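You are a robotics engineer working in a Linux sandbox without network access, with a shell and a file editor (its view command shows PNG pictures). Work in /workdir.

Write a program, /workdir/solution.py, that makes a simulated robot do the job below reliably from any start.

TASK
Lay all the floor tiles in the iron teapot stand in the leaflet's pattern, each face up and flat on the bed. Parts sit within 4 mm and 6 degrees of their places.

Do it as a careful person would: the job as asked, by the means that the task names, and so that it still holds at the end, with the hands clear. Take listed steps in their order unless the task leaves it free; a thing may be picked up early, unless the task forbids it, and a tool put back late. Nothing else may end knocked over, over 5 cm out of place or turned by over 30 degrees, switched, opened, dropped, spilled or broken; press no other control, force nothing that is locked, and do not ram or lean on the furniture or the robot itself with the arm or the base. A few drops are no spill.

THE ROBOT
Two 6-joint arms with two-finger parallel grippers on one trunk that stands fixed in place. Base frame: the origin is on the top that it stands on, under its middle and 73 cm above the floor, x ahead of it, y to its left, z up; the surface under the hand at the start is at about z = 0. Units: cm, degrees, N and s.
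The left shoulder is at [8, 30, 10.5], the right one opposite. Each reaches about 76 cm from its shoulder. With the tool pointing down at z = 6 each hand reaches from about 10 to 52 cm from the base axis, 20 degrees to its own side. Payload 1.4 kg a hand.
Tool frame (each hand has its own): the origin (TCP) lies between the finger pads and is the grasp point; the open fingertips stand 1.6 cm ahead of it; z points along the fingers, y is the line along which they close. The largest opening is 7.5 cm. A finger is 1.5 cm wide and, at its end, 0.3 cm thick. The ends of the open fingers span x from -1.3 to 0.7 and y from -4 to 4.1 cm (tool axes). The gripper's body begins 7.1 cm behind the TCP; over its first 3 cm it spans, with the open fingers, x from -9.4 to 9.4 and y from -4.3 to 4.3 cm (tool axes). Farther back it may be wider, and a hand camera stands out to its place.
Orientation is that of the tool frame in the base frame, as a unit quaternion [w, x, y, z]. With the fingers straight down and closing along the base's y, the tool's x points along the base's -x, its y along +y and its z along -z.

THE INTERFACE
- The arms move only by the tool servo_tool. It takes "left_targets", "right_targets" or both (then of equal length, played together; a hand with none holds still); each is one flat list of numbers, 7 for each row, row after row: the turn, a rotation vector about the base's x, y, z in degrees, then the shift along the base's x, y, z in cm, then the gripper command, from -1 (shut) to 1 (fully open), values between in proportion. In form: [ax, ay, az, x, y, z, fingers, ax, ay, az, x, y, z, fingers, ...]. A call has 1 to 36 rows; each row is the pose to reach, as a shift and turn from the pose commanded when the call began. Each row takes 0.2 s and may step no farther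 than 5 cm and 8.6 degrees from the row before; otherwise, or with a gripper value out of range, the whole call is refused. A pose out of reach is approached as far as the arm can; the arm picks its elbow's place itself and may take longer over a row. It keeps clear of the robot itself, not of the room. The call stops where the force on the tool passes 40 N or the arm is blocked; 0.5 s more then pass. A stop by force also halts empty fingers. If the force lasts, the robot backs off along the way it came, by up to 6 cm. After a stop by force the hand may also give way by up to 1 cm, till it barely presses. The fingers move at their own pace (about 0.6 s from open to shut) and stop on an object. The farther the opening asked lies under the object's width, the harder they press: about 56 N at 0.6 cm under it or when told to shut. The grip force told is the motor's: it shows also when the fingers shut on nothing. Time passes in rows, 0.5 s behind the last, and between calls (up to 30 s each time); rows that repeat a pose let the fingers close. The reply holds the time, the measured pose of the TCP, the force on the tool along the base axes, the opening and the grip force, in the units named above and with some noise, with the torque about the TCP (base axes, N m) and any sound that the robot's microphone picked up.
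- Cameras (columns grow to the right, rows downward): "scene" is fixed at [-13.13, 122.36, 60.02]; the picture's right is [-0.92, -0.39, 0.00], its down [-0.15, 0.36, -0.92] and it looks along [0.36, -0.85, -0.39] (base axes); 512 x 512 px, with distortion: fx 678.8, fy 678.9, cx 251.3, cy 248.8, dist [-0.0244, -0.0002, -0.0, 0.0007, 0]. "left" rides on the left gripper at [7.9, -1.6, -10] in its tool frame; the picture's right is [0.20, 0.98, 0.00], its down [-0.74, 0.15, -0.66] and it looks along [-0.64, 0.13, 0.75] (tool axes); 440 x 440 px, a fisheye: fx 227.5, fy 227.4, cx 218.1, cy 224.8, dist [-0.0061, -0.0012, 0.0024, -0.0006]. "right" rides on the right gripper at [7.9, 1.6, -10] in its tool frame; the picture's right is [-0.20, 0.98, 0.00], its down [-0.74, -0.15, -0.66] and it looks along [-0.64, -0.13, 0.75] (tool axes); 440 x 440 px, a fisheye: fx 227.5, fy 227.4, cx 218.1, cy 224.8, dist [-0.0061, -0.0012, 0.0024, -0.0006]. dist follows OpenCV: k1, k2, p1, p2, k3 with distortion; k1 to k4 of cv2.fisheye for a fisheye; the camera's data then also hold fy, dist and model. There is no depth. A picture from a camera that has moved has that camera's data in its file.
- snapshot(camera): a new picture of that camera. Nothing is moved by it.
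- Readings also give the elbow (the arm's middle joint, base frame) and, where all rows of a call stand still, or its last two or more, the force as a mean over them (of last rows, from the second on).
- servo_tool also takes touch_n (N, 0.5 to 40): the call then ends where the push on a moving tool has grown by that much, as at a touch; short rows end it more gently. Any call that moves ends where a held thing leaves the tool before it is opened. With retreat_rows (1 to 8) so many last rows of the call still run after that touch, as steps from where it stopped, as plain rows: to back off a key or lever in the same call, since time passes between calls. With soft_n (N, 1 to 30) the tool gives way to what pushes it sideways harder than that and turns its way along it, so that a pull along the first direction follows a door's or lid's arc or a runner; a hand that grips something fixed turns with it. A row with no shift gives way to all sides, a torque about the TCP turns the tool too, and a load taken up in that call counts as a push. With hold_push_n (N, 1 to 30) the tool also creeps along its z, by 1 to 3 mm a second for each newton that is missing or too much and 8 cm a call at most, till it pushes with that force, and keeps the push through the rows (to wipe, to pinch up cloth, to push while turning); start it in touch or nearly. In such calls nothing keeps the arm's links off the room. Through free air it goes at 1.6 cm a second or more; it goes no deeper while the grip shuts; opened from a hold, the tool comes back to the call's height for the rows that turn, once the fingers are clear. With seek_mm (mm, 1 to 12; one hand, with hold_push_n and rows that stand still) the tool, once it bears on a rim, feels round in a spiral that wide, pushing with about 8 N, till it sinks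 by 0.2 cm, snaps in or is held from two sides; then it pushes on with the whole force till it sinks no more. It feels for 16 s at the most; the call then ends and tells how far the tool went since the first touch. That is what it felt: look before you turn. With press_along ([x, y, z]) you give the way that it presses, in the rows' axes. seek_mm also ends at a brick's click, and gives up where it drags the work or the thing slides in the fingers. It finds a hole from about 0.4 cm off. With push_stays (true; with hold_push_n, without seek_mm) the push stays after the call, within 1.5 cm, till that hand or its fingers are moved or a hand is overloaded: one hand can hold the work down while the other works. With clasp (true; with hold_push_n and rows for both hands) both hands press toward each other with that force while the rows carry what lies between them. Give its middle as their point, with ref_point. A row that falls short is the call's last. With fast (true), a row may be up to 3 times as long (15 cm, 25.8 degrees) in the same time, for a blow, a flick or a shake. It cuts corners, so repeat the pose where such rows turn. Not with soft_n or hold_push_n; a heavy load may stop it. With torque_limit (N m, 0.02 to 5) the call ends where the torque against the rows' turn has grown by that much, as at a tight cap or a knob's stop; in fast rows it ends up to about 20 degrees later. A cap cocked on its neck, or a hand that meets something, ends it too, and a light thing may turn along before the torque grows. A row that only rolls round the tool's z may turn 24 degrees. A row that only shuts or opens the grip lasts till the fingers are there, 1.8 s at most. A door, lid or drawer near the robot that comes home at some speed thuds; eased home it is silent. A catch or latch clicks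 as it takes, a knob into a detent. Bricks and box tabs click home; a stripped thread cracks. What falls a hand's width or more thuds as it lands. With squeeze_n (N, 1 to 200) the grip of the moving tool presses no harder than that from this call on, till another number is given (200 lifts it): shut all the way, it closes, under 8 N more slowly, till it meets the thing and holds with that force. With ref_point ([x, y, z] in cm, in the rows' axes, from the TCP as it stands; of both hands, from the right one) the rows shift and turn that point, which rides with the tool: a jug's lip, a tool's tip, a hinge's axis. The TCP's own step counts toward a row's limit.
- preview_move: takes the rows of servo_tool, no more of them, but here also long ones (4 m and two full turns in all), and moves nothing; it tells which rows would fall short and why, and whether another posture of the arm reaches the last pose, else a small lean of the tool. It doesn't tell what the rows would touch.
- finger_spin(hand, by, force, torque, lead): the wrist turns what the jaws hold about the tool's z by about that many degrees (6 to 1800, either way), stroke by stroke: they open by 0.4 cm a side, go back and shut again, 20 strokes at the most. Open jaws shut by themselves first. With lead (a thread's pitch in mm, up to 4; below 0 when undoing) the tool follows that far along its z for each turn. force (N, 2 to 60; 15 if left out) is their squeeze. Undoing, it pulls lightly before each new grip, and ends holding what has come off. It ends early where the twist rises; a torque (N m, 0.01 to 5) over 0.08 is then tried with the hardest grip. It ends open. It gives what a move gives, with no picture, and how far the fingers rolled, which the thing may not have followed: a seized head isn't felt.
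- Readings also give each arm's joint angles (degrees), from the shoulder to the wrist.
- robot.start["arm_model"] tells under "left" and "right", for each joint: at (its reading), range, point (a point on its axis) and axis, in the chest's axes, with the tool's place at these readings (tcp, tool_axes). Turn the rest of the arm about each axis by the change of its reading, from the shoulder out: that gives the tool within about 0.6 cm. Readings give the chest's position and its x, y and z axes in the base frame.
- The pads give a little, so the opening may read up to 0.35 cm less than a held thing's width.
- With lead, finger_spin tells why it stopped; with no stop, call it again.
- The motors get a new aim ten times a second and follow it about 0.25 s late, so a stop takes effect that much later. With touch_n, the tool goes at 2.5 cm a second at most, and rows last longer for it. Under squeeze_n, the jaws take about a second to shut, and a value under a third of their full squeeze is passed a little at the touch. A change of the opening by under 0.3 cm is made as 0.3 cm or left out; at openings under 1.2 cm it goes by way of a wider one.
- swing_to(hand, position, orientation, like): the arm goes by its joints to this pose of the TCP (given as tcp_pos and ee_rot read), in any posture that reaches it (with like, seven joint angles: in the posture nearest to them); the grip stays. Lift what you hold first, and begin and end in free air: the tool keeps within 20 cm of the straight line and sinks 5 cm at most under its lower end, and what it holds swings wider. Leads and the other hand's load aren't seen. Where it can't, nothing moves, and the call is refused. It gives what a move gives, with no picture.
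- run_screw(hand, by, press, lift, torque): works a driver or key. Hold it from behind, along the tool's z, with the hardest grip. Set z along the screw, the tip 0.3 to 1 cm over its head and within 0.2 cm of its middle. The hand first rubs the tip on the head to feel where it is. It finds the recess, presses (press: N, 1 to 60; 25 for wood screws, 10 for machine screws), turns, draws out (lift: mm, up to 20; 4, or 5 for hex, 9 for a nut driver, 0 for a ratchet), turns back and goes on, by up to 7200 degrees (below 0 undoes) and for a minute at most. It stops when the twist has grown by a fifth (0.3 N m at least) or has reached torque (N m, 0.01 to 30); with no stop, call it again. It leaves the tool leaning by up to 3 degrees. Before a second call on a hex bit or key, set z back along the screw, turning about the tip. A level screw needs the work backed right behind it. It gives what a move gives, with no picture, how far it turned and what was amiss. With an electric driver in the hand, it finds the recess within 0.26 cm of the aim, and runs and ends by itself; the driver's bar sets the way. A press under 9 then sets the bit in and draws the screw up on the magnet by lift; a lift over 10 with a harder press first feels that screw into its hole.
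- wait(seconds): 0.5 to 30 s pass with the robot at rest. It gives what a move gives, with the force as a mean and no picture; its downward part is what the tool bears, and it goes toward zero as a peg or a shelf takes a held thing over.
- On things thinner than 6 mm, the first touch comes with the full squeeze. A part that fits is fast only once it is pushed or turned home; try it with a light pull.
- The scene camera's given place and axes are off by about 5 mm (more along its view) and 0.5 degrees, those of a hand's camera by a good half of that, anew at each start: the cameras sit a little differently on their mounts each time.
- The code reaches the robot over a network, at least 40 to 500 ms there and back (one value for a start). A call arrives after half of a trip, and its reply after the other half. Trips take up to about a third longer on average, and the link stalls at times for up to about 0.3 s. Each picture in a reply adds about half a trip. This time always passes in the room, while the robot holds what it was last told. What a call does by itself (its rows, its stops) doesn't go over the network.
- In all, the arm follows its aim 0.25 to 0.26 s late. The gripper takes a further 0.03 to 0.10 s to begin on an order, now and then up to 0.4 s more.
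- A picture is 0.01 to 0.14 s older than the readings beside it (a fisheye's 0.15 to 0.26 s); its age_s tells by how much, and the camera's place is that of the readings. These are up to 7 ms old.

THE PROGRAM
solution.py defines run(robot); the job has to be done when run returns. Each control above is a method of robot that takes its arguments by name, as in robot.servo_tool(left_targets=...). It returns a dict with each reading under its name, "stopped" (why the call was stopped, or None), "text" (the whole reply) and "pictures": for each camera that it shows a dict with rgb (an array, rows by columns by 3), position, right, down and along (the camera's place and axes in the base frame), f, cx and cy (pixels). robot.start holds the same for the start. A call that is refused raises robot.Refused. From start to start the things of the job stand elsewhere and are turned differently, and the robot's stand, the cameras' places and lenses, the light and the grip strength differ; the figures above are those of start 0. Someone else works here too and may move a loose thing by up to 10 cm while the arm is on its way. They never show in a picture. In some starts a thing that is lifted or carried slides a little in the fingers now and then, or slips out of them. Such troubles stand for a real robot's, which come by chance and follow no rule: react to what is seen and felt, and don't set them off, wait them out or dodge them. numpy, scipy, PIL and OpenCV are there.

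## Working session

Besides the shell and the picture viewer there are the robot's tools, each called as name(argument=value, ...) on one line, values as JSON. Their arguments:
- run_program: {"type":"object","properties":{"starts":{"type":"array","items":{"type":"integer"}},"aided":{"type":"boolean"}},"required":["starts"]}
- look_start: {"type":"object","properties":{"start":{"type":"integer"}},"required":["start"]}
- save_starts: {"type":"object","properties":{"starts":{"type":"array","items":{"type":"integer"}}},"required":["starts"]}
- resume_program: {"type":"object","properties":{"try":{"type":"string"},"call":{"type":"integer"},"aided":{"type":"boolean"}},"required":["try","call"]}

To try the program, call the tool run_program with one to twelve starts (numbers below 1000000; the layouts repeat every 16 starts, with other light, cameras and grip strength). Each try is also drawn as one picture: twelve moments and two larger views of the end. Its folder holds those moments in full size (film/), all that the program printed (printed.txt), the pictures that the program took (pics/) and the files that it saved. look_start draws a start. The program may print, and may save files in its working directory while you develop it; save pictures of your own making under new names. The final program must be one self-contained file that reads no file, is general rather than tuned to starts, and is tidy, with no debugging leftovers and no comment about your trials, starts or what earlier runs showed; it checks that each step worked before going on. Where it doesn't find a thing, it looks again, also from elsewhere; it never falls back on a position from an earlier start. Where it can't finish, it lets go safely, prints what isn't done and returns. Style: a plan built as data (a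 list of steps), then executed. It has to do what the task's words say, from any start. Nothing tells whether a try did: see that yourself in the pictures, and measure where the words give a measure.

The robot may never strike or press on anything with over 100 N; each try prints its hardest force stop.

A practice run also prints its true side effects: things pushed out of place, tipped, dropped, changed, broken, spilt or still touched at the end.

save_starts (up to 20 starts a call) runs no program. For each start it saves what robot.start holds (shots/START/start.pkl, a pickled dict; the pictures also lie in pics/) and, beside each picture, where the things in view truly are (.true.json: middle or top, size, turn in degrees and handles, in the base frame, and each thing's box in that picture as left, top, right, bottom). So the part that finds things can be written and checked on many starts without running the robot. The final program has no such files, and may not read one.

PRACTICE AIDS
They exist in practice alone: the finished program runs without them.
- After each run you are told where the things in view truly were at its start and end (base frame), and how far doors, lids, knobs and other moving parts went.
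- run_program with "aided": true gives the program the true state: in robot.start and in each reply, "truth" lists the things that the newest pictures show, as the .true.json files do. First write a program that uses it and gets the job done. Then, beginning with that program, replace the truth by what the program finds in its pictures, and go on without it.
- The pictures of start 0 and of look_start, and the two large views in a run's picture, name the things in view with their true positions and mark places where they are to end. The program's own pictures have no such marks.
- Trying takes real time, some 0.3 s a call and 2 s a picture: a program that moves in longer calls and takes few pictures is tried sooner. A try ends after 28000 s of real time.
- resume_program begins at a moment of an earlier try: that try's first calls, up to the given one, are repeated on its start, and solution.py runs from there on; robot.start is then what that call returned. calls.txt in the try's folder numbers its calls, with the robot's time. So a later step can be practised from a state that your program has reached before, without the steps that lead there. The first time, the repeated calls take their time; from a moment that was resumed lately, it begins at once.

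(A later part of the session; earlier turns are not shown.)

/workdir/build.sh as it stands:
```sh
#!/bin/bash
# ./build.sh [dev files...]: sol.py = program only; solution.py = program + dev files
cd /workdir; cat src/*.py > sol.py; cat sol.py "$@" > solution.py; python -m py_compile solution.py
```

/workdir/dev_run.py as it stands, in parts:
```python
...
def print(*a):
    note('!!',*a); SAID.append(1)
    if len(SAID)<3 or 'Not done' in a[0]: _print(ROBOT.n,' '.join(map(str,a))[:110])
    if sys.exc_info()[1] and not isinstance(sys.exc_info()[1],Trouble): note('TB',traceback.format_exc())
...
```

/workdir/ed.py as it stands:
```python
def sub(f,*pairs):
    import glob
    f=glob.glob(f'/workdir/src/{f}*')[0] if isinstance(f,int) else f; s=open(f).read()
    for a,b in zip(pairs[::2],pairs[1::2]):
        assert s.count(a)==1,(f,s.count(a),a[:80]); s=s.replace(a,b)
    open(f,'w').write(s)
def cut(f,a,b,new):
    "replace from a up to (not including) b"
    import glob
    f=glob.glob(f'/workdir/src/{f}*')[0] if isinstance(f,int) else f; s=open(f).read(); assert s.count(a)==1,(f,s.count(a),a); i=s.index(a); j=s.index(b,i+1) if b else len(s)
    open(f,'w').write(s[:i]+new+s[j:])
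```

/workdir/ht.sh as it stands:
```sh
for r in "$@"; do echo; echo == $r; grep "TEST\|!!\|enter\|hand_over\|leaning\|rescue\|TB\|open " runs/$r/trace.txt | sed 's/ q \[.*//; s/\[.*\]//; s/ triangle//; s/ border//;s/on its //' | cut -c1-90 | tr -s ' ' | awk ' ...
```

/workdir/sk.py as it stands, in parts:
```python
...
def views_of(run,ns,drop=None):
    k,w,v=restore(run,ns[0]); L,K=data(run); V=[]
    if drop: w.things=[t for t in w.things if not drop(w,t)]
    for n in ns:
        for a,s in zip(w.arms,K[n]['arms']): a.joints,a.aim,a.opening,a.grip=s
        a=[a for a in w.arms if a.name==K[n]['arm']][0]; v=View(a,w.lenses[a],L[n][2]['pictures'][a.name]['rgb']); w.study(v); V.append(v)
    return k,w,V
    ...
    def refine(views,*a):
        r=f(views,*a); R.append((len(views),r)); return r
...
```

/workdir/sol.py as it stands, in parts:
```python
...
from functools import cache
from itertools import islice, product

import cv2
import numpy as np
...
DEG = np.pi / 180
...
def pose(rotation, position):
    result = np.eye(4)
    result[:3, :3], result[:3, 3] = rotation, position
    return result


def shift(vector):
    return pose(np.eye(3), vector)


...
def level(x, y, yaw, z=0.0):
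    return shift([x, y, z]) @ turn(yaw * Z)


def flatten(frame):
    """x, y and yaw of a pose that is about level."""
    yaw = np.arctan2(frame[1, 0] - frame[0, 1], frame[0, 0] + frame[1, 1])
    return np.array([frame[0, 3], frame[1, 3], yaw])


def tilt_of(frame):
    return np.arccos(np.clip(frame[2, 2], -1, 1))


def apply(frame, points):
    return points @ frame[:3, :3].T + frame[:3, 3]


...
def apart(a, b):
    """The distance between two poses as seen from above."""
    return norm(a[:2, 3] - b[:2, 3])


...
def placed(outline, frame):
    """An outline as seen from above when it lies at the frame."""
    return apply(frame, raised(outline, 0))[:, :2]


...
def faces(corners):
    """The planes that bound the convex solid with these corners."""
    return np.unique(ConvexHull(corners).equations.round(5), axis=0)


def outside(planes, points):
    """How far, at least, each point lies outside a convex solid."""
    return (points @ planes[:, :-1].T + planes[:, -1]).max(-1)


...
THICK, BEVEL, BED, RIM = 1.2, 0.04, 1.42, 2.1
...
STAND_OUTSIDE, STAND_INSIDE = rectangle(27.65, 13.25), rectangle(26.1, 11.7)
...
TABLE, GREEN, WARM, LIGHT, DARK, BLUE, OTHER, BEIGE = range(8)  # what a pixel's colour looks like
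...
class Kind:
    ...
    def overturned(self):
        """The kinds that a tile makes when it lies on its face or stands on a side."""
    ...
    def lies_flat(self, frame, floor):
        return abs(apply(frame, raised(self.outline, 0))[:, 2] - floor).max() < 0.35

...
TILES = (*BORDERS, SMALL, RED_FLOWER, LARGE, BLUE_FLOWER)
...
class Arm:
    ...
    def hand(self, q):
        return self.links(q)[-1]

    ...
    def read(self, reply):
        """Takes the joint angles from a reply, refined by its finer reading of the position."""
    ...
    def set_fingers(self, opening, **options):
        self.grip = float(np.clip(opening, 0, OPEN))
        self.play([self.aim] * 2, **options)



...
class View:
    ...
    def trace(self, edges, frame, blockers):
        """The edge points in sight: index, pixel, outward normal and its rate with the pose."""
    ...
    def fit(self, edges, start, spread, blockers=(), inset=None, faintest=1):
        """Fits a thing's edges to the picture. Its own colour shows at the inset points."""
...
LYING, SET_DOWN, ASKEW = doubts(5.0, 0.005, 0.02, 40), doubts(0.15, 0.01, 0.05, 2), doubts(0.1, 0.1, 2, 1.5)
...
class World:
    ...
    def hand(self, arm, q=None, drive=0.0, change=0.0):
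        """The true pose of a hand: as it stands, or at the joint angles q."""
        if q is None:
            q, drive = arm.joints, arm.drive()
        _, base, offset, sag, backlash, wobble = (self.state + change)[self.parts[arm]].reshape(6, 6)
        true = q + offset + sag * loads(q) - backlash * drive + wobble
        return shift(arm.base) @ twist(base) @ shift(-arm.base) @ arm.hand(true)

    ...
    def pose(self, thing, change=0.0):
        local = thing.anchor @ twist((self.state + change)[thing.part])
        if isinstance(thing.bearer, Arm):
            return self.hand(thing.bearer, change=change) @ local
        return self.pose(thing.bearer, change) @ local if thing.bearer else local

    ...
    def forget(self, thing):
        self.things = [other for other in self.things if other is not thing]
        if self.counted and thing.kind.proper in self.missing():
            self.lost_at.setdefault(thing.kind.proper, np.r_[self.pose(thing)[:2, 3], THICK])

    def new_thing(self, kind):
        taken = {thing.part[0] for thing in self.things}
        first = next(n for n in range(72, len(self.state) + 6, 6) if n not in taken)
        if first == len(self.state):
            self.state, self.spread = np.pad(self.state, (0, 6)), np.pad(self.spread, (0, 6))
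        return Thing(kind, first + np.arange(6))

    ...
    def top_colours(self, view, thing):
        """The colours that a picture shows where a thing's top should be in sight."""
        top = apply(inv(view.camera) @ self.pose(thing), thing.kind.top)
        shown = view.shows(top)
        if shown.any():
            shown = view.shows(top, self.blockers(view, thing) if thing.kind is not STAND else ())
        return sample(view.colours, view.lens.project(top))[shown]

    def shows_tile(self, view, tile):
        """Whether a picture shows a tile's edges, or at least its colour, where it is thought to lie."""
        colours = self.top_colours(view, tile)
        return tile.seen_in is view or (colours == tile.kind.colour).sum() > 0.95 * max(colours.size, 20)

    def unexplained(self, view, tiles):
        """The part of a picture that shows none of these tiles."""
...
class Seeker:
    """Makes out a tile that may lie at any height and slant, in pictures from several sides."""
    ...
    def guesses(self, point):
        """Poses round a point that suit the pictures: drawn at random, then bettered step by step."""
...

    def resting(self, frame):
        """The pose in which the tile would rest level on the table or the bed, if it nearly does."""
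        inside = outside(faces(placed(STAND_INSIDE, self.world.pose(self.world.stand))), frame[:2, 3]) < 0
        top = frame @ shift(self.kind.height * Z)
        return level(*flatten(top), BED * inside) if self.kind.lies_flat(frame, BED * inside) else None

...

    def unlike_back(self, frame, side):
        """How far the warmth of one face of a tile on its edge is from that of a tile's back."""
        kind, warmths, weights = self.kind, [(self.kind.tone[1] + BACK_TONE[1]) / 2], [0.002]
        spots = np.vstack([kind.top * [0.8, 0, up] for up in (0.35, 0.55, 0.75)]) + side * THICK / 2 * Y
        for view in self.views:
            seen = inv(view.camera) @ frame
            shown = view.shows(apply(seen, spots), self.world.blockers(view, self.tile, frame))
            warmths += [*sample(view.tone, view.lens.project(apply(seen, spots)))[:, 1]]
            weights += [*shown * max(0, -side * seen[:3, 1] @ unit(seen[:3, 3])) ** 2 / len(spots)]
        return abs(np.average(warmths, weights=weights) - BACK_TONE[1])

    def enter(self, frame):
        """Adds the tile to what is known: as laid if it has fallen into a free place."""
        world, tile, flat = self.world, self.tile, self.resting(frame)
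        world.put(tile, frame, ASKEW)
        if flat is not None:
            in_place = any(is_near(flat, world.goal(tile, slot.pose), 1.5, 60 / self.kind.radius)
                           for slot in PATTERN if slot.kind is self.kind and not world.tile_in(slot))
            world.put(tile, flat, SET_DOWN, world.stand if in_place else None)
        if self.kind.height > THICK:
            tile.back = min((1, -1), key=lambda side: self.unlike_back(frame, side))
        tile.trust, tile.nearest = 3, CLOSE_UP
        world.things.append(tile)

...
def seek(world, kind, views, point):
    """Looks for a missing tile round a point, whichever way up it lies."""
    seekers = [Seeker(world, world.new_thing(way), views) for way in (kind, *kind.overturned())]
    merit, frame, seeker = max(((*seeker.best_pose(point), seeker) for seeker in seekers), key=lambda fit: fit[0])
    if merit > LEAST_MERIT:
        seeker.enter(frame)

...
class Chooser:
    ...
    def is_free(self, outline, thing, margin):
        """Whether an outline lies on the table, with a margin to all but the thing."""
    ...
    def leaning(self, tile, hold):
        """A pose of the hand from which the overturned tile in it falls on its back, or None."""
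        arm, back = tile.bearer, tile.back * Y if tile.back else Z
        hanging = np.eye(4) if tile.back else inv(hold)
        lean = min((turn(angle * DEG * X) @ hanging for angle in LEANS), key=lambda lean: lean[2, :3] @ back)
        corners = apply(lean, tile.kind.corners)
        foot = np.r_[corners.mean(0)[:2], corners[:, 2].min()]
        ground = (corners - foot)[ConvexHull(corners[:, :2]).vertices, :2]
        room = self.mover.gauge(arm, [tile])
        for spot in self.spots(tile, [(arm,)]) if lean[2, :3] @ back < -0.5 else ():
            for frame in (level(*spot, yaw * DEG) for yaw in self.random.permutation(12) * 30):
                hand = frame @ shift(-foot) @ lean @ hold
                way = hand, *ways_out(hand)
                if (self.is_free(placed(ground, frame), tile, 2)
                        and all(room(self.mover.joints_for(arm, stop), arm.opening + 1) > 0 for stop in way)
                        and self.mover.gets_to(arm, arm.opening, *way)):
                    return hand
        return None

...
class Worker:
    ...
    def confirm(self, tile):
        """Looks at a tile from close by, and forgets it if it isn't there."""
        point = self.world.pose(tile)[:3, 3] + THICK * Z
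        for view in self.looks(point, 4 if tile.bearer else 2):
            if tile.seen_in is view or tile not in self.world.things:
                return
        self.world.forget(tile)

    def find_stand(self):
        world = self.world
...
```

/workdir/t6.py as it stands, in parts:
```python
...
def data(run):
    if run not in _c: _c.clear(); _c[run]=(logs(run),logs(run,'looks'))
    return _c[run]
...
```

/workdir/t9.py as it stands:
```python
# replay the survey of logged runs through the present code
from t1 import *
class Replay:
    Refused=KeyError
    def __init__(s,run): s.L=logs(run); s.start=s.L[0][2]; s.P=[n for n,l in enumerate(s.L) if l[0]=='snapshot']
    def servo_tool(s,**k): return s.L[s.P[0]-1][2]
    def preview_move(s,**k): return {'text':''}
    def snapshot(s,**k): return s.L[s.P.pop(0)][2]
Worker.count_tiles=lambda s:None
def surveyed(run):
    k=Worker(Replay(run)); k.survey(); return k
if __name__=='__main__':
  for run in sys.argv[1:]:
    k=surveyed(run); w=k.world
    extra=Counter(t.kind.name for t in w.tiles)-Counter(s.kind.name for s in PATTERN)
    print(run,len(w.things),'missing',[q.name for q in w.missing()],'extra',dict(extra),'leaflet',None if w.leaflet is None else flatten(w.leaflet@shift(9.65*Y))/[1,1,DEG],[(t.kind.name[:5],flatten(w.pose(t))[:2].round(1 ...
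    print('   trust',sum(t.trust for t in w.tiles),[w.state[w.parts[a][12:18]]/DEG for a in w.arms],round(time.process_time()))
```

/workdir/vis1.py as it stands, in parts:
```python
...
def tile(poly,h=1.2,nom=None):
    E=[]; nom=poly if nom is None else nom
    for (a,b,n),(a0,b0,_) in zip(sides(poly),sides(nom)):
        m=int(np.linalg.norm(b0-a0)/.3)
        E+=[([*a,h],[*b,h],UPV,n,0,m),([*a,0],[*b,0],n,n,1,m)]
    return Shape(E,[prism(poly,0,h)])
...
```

View /workdir/v/a.png

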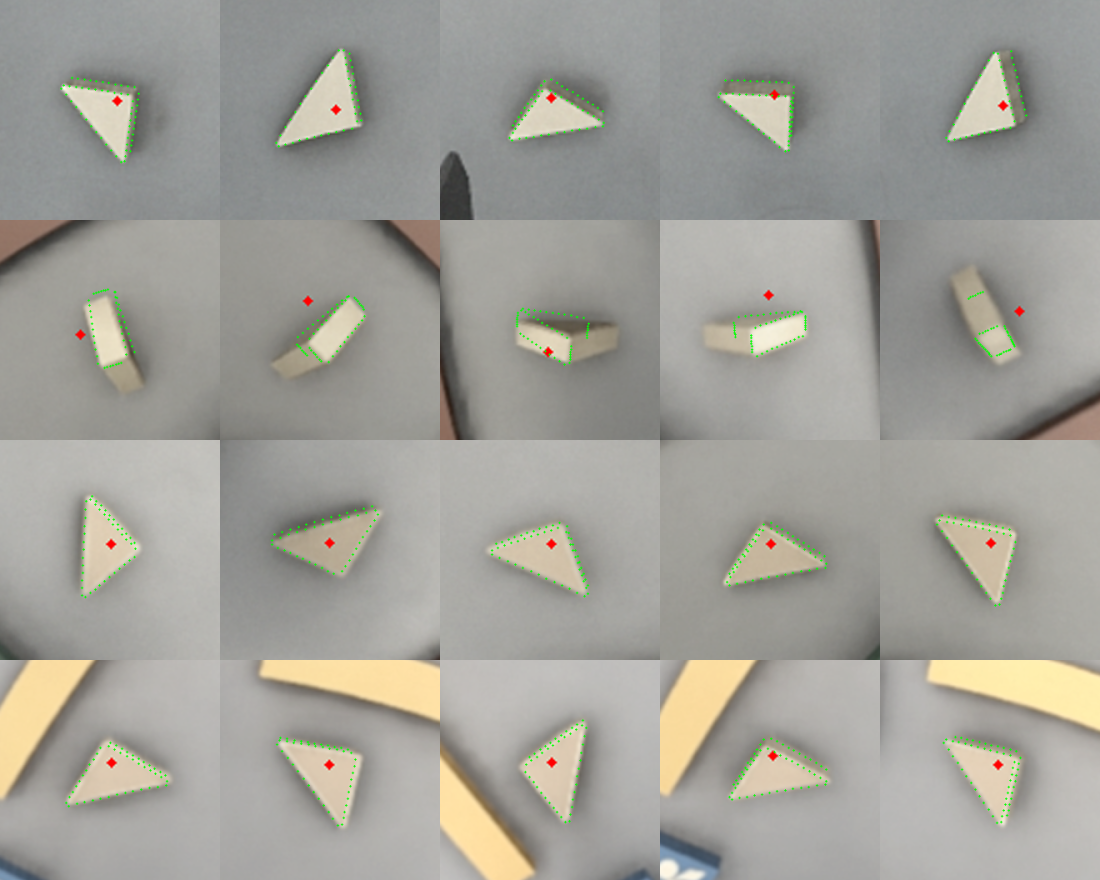

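```bash
cd /workdir && sed -n 50,150p src/40_vision.py; cat sk.py
```

```text
@dataclass
class Sighting:
    """A thing's pose before the camera, and how the misfit of its edges grows away from it."""
    pose: np.ndarray
    curvature: np.ndarray
    pull: np.ndarray
    support: float
    doubt: float


class View:
    """A picture from a hand, with the arm's readings at that moment."""

    def __init__(self, arm, lens, rgb):
        self.arm, self.joints, self.drive, self.opening = arm, arm.joints, arm.drive(), arm.opening
        self.lens, self.rgb = lens, rgb.astype(np.float32)
        self.grain = np.median(norm(np.diff(self.rgb, axis=1), axis=2)[lens.clear[:, 1:] > 0])
        self.camera = self.clear = self.tone = self.colours = None

    def place(self, camera, mount, leaflet):
        """Sets the camera's pose, masks the arm and the leaflet, and sorts the pixels by colour."""
        self.camera, self.clear = camera, self.lens.clear.copy()
        for side, cut in product((1, -1), range(3)):
            corners = finger_cuts(self.opening, side)[cut:cut + 2].reshape(-1, 3)
            paint(self.clear, self.lens.project(apply(inv(mount), corners)), 0, 4)
        shoulder, *_, hand = self.arm.links(self.joints)
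        self.mask(UPPER_ARM_SHELL, inv(shoulder) @ hand @ mount, 30)
        if leaflet is not None:
            self.mask(faces(LEAFLET), inv(leaflet) @ camera, 100)
        red, green, blue = np.moveaxis(np.log(blur(self.rgb, 0.8) + 8), 2, 0)
        tone = np.dstack([(red + green + blue) / 3, red - blue, green - (red + blue) / 2])
        self.tone = tone - self.table_tone(tone)
        bright, warm, green = np.moveaxis(self.tone, 2, 0)
        blue = cv2.morphologyEx(self.clear * (warm < -0.16), cv2.MORPH_CLOSE, np.ones((9, 9)))
        self.colours = np.select(
            [ndimage.binary_fill_holes(blue), warm > 0.24, (green > 0.06) & (bright < 0.15),
             bright > 0.11, bright < -0.42, abs(warm) < 0.12],
            [BLUE, WARM, GREEN, LIGHT, DARK, TABLE], OTHER).astype(np.uint8)

    def mask(self, solid, eye, depth):
        ahead = apply(eye, depth * self.lens.rays.reshape(-1, 3))
        self.clear[hides(solid, eye[:3, 3], ahead, 0).reshape(self.clear.shape)] = 0

    def table_tone(self, tone):
        """The tone that the bare table has, or would have, at each pixel."""
        coarse, rays = blur(tone, 1.5)[::4, ::4], self.lens.rays[::4, ::4]
        down = np.maximum(-rays @ self.camera[2, :3], 0.01)
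        rough = cv2.morphologyEx(coarse, cv2.MORPH_GRADIENT, np.ones((3, 3))).max(2)
        grey = (self.clear[::4, ::4] > 0) & (abs(coarse[..., 1:]) < [0.45, 0.075]).all(2)
        calm = grey & (rough < 0.07) & (self.camera[2, 3] / down < 80) & (coarse[..., 0] > 4.2)
        areas = (4 / self.lens.focal[0] * self.camera[2, 3]) ** 2 / down ** 3
        patches, count = ndimage.label(calm)
        wide = [patches == n for n in range(1, count + 1) if areas[patches == n].sum() > 50]
        tones = np.array([np.median(coarse[patch], axis=0) for patch in wide]).reshape(-1, 3)
        merits = [np.log(patch.sum()) - 30 * abs(green) - 4 * abs(warm)
                  for patch, (_, warm, green) in zip(wide, tones)]
        if not wide:
            return np.median(coarse[grey], axis=0)
        main = tones[np.argmax(merits)]
        bare = np.any(np.array(wide)[(abs(tones - main) < [0.3, 0.1, 0.04]).all(1)], axis=0)
        sums = np.dstack([coarse - main, np.ones(bare.shape)]) * bare[..., None]
        sums = blur(sums, 3) + 0.03 * blur(sums, 15)
        return main + cv2.resize(sums[..., :3] / (sums[..., 3:] + 1e-6), tone.shape[1::-1])

    def coloured(self, kind):
        """The pixels that have a kind's colour. The tiles' backs are a little duller than cream."""
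        tone = blur(self.tone, 1)
        beige = (abs(tone - BACK_TONE) < [0.5, 0.065, 0.04]).all(2) & (tone @ [-0.15, 1, 0] > 0.17)
        return np.uint8(beige if kind.colour == BEIGE else (self.colours == kind.colour) & ~beige)

    def pixels(self, points):
        return self.lens.project(apply(inv(self.camera), points))

    def shows(self, points, blockers=()):
        """Which of the points, given before the camera, are in sight."""
        seen = sample(self.clear, self.lens.project(points)) > 0
        for frame, solid, margin in blockers:
            seen &= ~hides(solid, inv(frame)[:3, 3], apply(inv(frame), points), margin)
        return seen

    def trace(self, edges, frame, blockers):
        """The edge points in sight: index, pixel, outward normal and its rate with the pose."""
        eye = unit(inv(frame)[:3, 3] - edges.points)
        facing = np.maximum((eye * edges.first).sum(1), (eye * edges.second).sum(1)) > 0.03
        index = np.flatnonzero(facing & self.shows(apply(frame, edges.points), blockers))
        points = edges.points[index]
        pixels = self.lens.project(apply(frame, points))
        ahead = self.lens.project(apply(frame, points + 0.01 * edges.along[index]))
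        normals = unit(ahead - pixels) @ [[0, 1], [-1, 0]]
        rates = slope(lambda six: (self.lens.project(apply(frame @ twist(six), points))
                                   * normals).sum(1), 6)
        return index, pixels, normals, rates

    def contrast(self, pixels, normals, reach, own):
        """The change of colour across each edge point, and whether the thing's own colour ends there."""
        steps = np.arange(-reach - 1.5, reach + 0.6, 0.5)
        across = pixels[:, None] + steps[:, None] * normals[:, None]
        aside = normals[:, None] @ [[0, 1], [-1, 0]]
        colours = sum(sample(self.rgb, across + n * aside, cv2.INTER_CUBIC) for n in (-1, 0, 1)) / 3
        change = norm(colours[:, 4:] - colours[:, 2:-2], axis=2)
# seeker test: sk.py RUN:kind:n1,n2,..   (world restored before n1, views studied in order)
from t6 import *
import sol
def views_of(run,ns,drop=None):
    k,w,v=restore(run,ns[0]); L,K=data(run); V=[]
    if drop: w.things=[t for t in w.things if not drop(w,t)]
    for n in ns:
        for a,s in zip(w.arms,K[n]['arms']): a.joints,a.aim,a.opening,a.grip=s
        a=[a for a in w.arms if a.name==K[n]['arm']][0]; v=View(a,w.lenses[a],L[n][2]['pictures'][a.name]['rgb']); w.study(v); V.append(v)
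    return k,w,V
def pic(w,v,F,kind,r=55,s=2.4):
    im=cv2.resize(np.uint8(255*(v.rgb/255)**.75),None,fx=s,fy=s,interpolation=cv2.INTER_CUBIC); r=int(r*s*(1+(kind.radius>5)*.5+(kind.radius>8)*.9))
    for p in v.trace(kind.edges,inv(v.camera)@F,())[1]: cv2.circle(im,tuple(map(int,np.rint((p+.5)*s-.5))),1,(0,255,0),-1)
    c=(v.pixels(F[None,:3,3]+THICK*Z)[0]*s).clip(r,440*s-r).astype(int); return cv2.resize(im[c[1]-r:c[1]+r,c[0]-r:c[0]+r],(220,220),interpolation=cv2.INTER_AREA)
def seek(w,kind,V):
    s=Seeker(w,w.new_thing(kind),V); R=[]; f=s.refine
    def refine(views,*a):
        r=f(views,*a); R.append((len(views),r)); return r
    s.refine=refine; t0=time.time(); ok=s.best_pose() is not None; fin=sorted([r for n,r in R[-8:]],key=s.merit)[::-1]
    print(ok,f'{time.time()-t0:.0f}s {len(R)}',*[f'| {r[0]:.2f} {r[1][:3,3].round(1)} t{tilt_of(r[1])/DEG:.0f}' for r in fin[:7:3]])
    return fin[0][1] if fin else None
if __name__=='__main__':
    ims=[]
    for a in sys.argv[1:]:
        r,pre,ns=a.split(':'); kind=[q for q in TILES if q.name.startswith(pre)][0]
        k,w,V=views_of(r.replace('/','_start'),eval(ns+','),lambda w,t:t.kind is kind is BLUE_FLOWER); F=seek(w,kind,V)
        if F is not None: ims+=[pic(w,v,F,kind) for v in (V*3)[:3]]
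    sheet(ims,'v/a.png',6,1)
```

```bash
cd /workdir && python - <<'E'
from ed import *
sub(40,'''        return np.uint8(beige if kind.colour == BEIGE else (self.colours == kind.colour) & ~beige)
''','''        dull = kind.colour == BEIGE or (kind.colour == LIGHT and kind.height > THICK)
        return np.uint8(np.where(beige, dull, self.colours == kind.colour))
''',"The tiles' backs are a little duller than cream.","The tiles' backs look like cream in the shade.")
cut(55,'    def resting','    def unlike_back','''    def levelled(self, frame):
        """The pose in which the tile would rest level there, on the table or on the bed."""
        inside = outside(faces(placed(STAND_INSIDE, self.world.pose(self.world.stand))), frame[:2, 3]) < 0
        return level(*flatten(frame @ shift(self.kind.height * Z)), BED * inside)

    def rests(self, frame):
        return self.kind.lies_flat(frame, self.levelled(frame)[2, 3])

    def merit(self, support, frame):
        """What speaks for a pose: more where it is level, nothing where it is sunk in something."""
        corners = apply(frame, self.kind.corners)
        core = np.vstack([(corners + corners.mean(0)) / 2, corners.mean(0)])
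        taken = any(outside(other.kind.solid @ inv(self.world.pose(other)), core).min() < -0.15
                    for other in self.world.tiles if other is not self.tile)
        return 0 if taken or core[:, 2].min() < -0.15 else support + 0.06 * self.rests(frame)

    def best_pose(self, point, *expected):
        """The merit and the pose that the pictures bear out best."""
        def ranked(guesses):
            fits = [self.refine(*self.refine(*guess)[1:]) for guess in guesses]
            return sorted(((self.merit(support, frame), frame) for support, frame, _ in fits), key=itemgetter(0))
        fits = ranked(self.guesses(point))
        expected += tuple(self.levelled(frame) for _, frame in fits[-3:])
        return max(fits + ranked((frame, np.diag((2 * SET_DOWN) ** 2)) for frame in expected), key=itemgetter(0))

''')
sub(55,'''self.tile, self.resting(frame)''','''self.tile, self.levelled(frame)''','if flat is not None:','if self.rests(frame):',
'for seeker in seekers), key=lambda fit: fit[0])','for seeker in seekers), key=itemgetter(0))')
sub(10,'from itertools import islice, product\n','from itertools import islice, product\nfrom operator import itemgetter\n')
sub(80,'''            self.world.forget(tile)
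            arm.set_fingers(arm.opening + 1)''','''            self.world.forget(tile)
            self.world.lost_at[tile.kind.proper] = hand[:3, 3]
            arm.set_fingers(arm.opening + 1)''')
sub(70,'self.is_free(placed(ground, frame), tile, 2)','self.is_free(placed(ground, frame), tile, 1.2)')
E
sed -i 's/key=lambda \(pair\|fit\|outcome\): \1\[0\]/key=itemgetter(0)/' src/*.py; grep -n "lost_at" src/*.py
./build.sh dev_log.py dev_run.py dev_roll.py dev_film.py; cat > sk3.py <<'E'
from sk import *
for run in sys.argv[1:]:
    T=open(f'runs/{run}/trace.txt').read().split('\n')
    for i,l in enumerate(T):
        if ' search_near [' in l and 'best_pose' in T[i+1]:
            n,m=int(l.split()[0]),int(T[i+1].split()[0]); p=np.array(l.split('[')[1][:-1].split(),float); kind=[k for k in TILES if T[i+1].split('best_pose ')[1].startswith(k.name)][0]
            k,w,V=views_of(run,[j for j in data(run)[1] if n<j<=m]); w.things=[t for t in w.things if t.kind.proper is not kind or t.bearer or t.trust>4 or apart(w.pose(t),shift(p))>9]
            out=[Seeker(w,w.new_thing(way),V).best_pose(p) for way in (kind,*kind.overturned())]; b=int(np.argmax([o[0] for o in out])); F=out[b][1]
            print(run[1:3],run[9:],m,kind.name[:5],' '.join('%.2f'%o[0] for o in out),'>',b,*F[:3,3].round(1),'t%.0f'%(tilt_of(F)/DEG),'| was',*[x.split('merit ')[1][:4] for x in T[i+1:i+1+len(out)]],flush=True)
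E
(python sk3.py 027_start111 027_start96 027_start101 > o1.txt 2>&1 & python sk3.py 026_start111 026_start96 026_start101 024_start111 > o2.txt 2>&1; wait); cat o1.txt o2.txt
```

```text
src/50_world.py:51:        self.lost_at = {}  # where a tile of each missing kind was last known to be
src/50_world.py:142:            self.lost_at.setdefault(thing.kind.proper, np.r_[self.pose(thing)[:2, 3], THICK])
src/80_skills.py:74:            if (tile.kind in world.lost_at and not tile.bearer and apart(world.pose(tile), shift(point)) < 9
src/80_skills.py:85:        for number, point in enumerate(list(world.lost_at.values())):
src/80_skills.py:93:                world.counted, world.lost_at = True, {}
src/80_skills.py:452:            self.world.lost_at[tile.kind.proper] = hand[:3, 3]
27 111 124 small 0.00 1.04 0.65 0.70 > 1 19.6 -2.5 -0.0 t0 | was 0.00 1.03 0.70 0.59
27 111 251 small 0.49 0.38 0.94 0.87 > 2 20.0 2.3 -0.1 t2 | was 0.43 0.00 0.64 0.80
27 111 277 small 0.56 0.33 0.83 0.88 > 3 19.4 2.6 0.1 t0 | was 0.58 0.53 0.61 0.81
27 111 303 small 0.38 0.37 0.89 0.89 > 2 20.0 2.4 -0.3 t11 | was 0.59 0.57 0.64 0.84
27 96 125 small 0.00 0.95 0.71 0.77 > 1 29.5 -28.5 -0.2 t7 | was 0.00 0.82 0.00 0.76
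27 96 182 small 0.00 0.00 0.00 0.60 > 3 30.5 -33.5 0.6 t13 | was 0.00 0.00 0.00 0.73
27 101 123 short 0.72 0.13 1.06 > 2 20.0 8.3 -0.0 t7 | was 0.76 0.07 1.06
27 101 240 small 0.00 1.05 0.64 0.73 > 1 27.0 12.8 -0.1 t0 | was 0.00 0.99 0.00 0.50
27 101 371 long  0.70 0.14 1.06 > 2 12.4 7.9 -0.0 t1 | was 0.71 0.13 1.06
27 101 706 long  0.00 0.06 0.00 > 1 23.2 13.9 0.0 t0 | was 0.00 0.00 0.00
27 101 721 long  0.00 0.98 0.00 > 1 36.1 -27.9 2.0 t12 | was 0.00 0.98 0.00
27 101 898 small 0.00 1.03 0.79 0.77 > 1 19.2 -6.6 -0.0 t0 | was 0.00 0.97 0.00 0.66
26 111 214 short 0.00 1.06 0.00 > 1 22.5 1.7 0.0 t2 | was 0.00 1.06 0.00
26 111 347 large 0.44 1.06 0.49 0.66 > 1 19.8 4.9 -0.1 t0 | was 0.48 1.05 0.46 0.54
26 111 526 long  0.50 0.93 0.59 > 1 43.5 14.7 2.0 t6 | was 0.51 0.99 0.56
26 111 564 long  0.00 0.06 0.00 > 1 39.4 33.7 0.0 t0 | was 0.00 0.04 0.60
26 111 579 long  0.00 0.99 0.00 > 1 44.0 9.5 1.6 t8 | was 0.00 0.99 0.00
26 111 644 long  0.00 0.06 0.50 > 2 44.7 12.3 0.7 t18 | was 0.00 0.00 0.66
26 111 718 red f 0.00 1.06 0.27 > 1 32.2 26.5 -0.1 t0 | was 0.00 1.06 0.00
26 111 785 red f 0.00 0.00 0.06 > 2 37.1 33.0 0.0 t0 | was 0.00 0.04 0.00
26 96 99 blue  0.55 0.67 0.27 > 1 15.7 -18.9 3.6 t41 | was 0.59 0.67 0.61
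26 96 174 long  0.00 1.06 0.40 > 1 29.9 -16.0 -0.1 t3 | was 0.00 1.06 0.34
26 96 317 short 0.31 1.06 0.26 > 1 34.7 -15.9 -0.0 t2 | was 0.31 1.06 0.55
26 96 380 short 0.00 0.08 0.00 > 1 45.6 -23.0 0.0 t0 | was 0.00 0.08 0.31
26 96 539 large 0.00 1.05 0.00 0.58 > 1 29.0 34.0 -0.1 t2 | was 0.00 1.05 0.00 0.00
26 101 126 short 0.06 1.01 0.06 > 1 29.8 12.9 0.1 t1 | was 0.00 1.01 0.00
26 101 335 large 0.55 1.05 0.57 0.55 > 1 20.1 3.7 -0.2 t1 | was 0.47 1.05 0.49 0.62
26 101 365 large 0.43 1.05 0.58 0.52 > 1 21.9 11.6 -0.1 t2 | was 0.57 1.06 0.49 0.57
24 111 252 short 1.06 0.09 0.67 > 0 33.2 -1.4 1.5 t1 | was 1.06 0.08 0.76
```

```bash
cd /workdir && python - <<'E'
from ed import *
sub(50,'''        colours = self.top_colours(view, tile)
        return tile.seen_in''','''        colours = self.top_colours(view, tile)
        if tile.kind not in TILES:
            return tile in self.things
        return tile.seen_in''')
E
./build.sh dev_log.py dev_run.py; python t9.py 027_start96; cp -r src src_028; rm -f runs/02[3-5]*/*.part; df -h . | tail -1
```

```text
027_start96 16 missing ['large triangle', 'blue flower'] extra {'small triangle': 1} leaflet [ 61.62   7.29 -86.61] [('small', [36.2, 46.3], 8), ('small', [33.2, 34.6], 9), ('small', [46.1, 50.9], 5), ('small', [47.1, -22.4], 9), ('small', [30.5, -33.5], 6), ('large', [47.1, 38.5], 1)]
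   trust 112 [array([-1.71, -0.17,  0.55,  2.61, -1.9 ,  1.68]), array([ 1.98,  0.18,  0.56, -1.54,  1.58, -1.2 ])] 175
/dev/vda        252G  3.9G   78G   5% /
```

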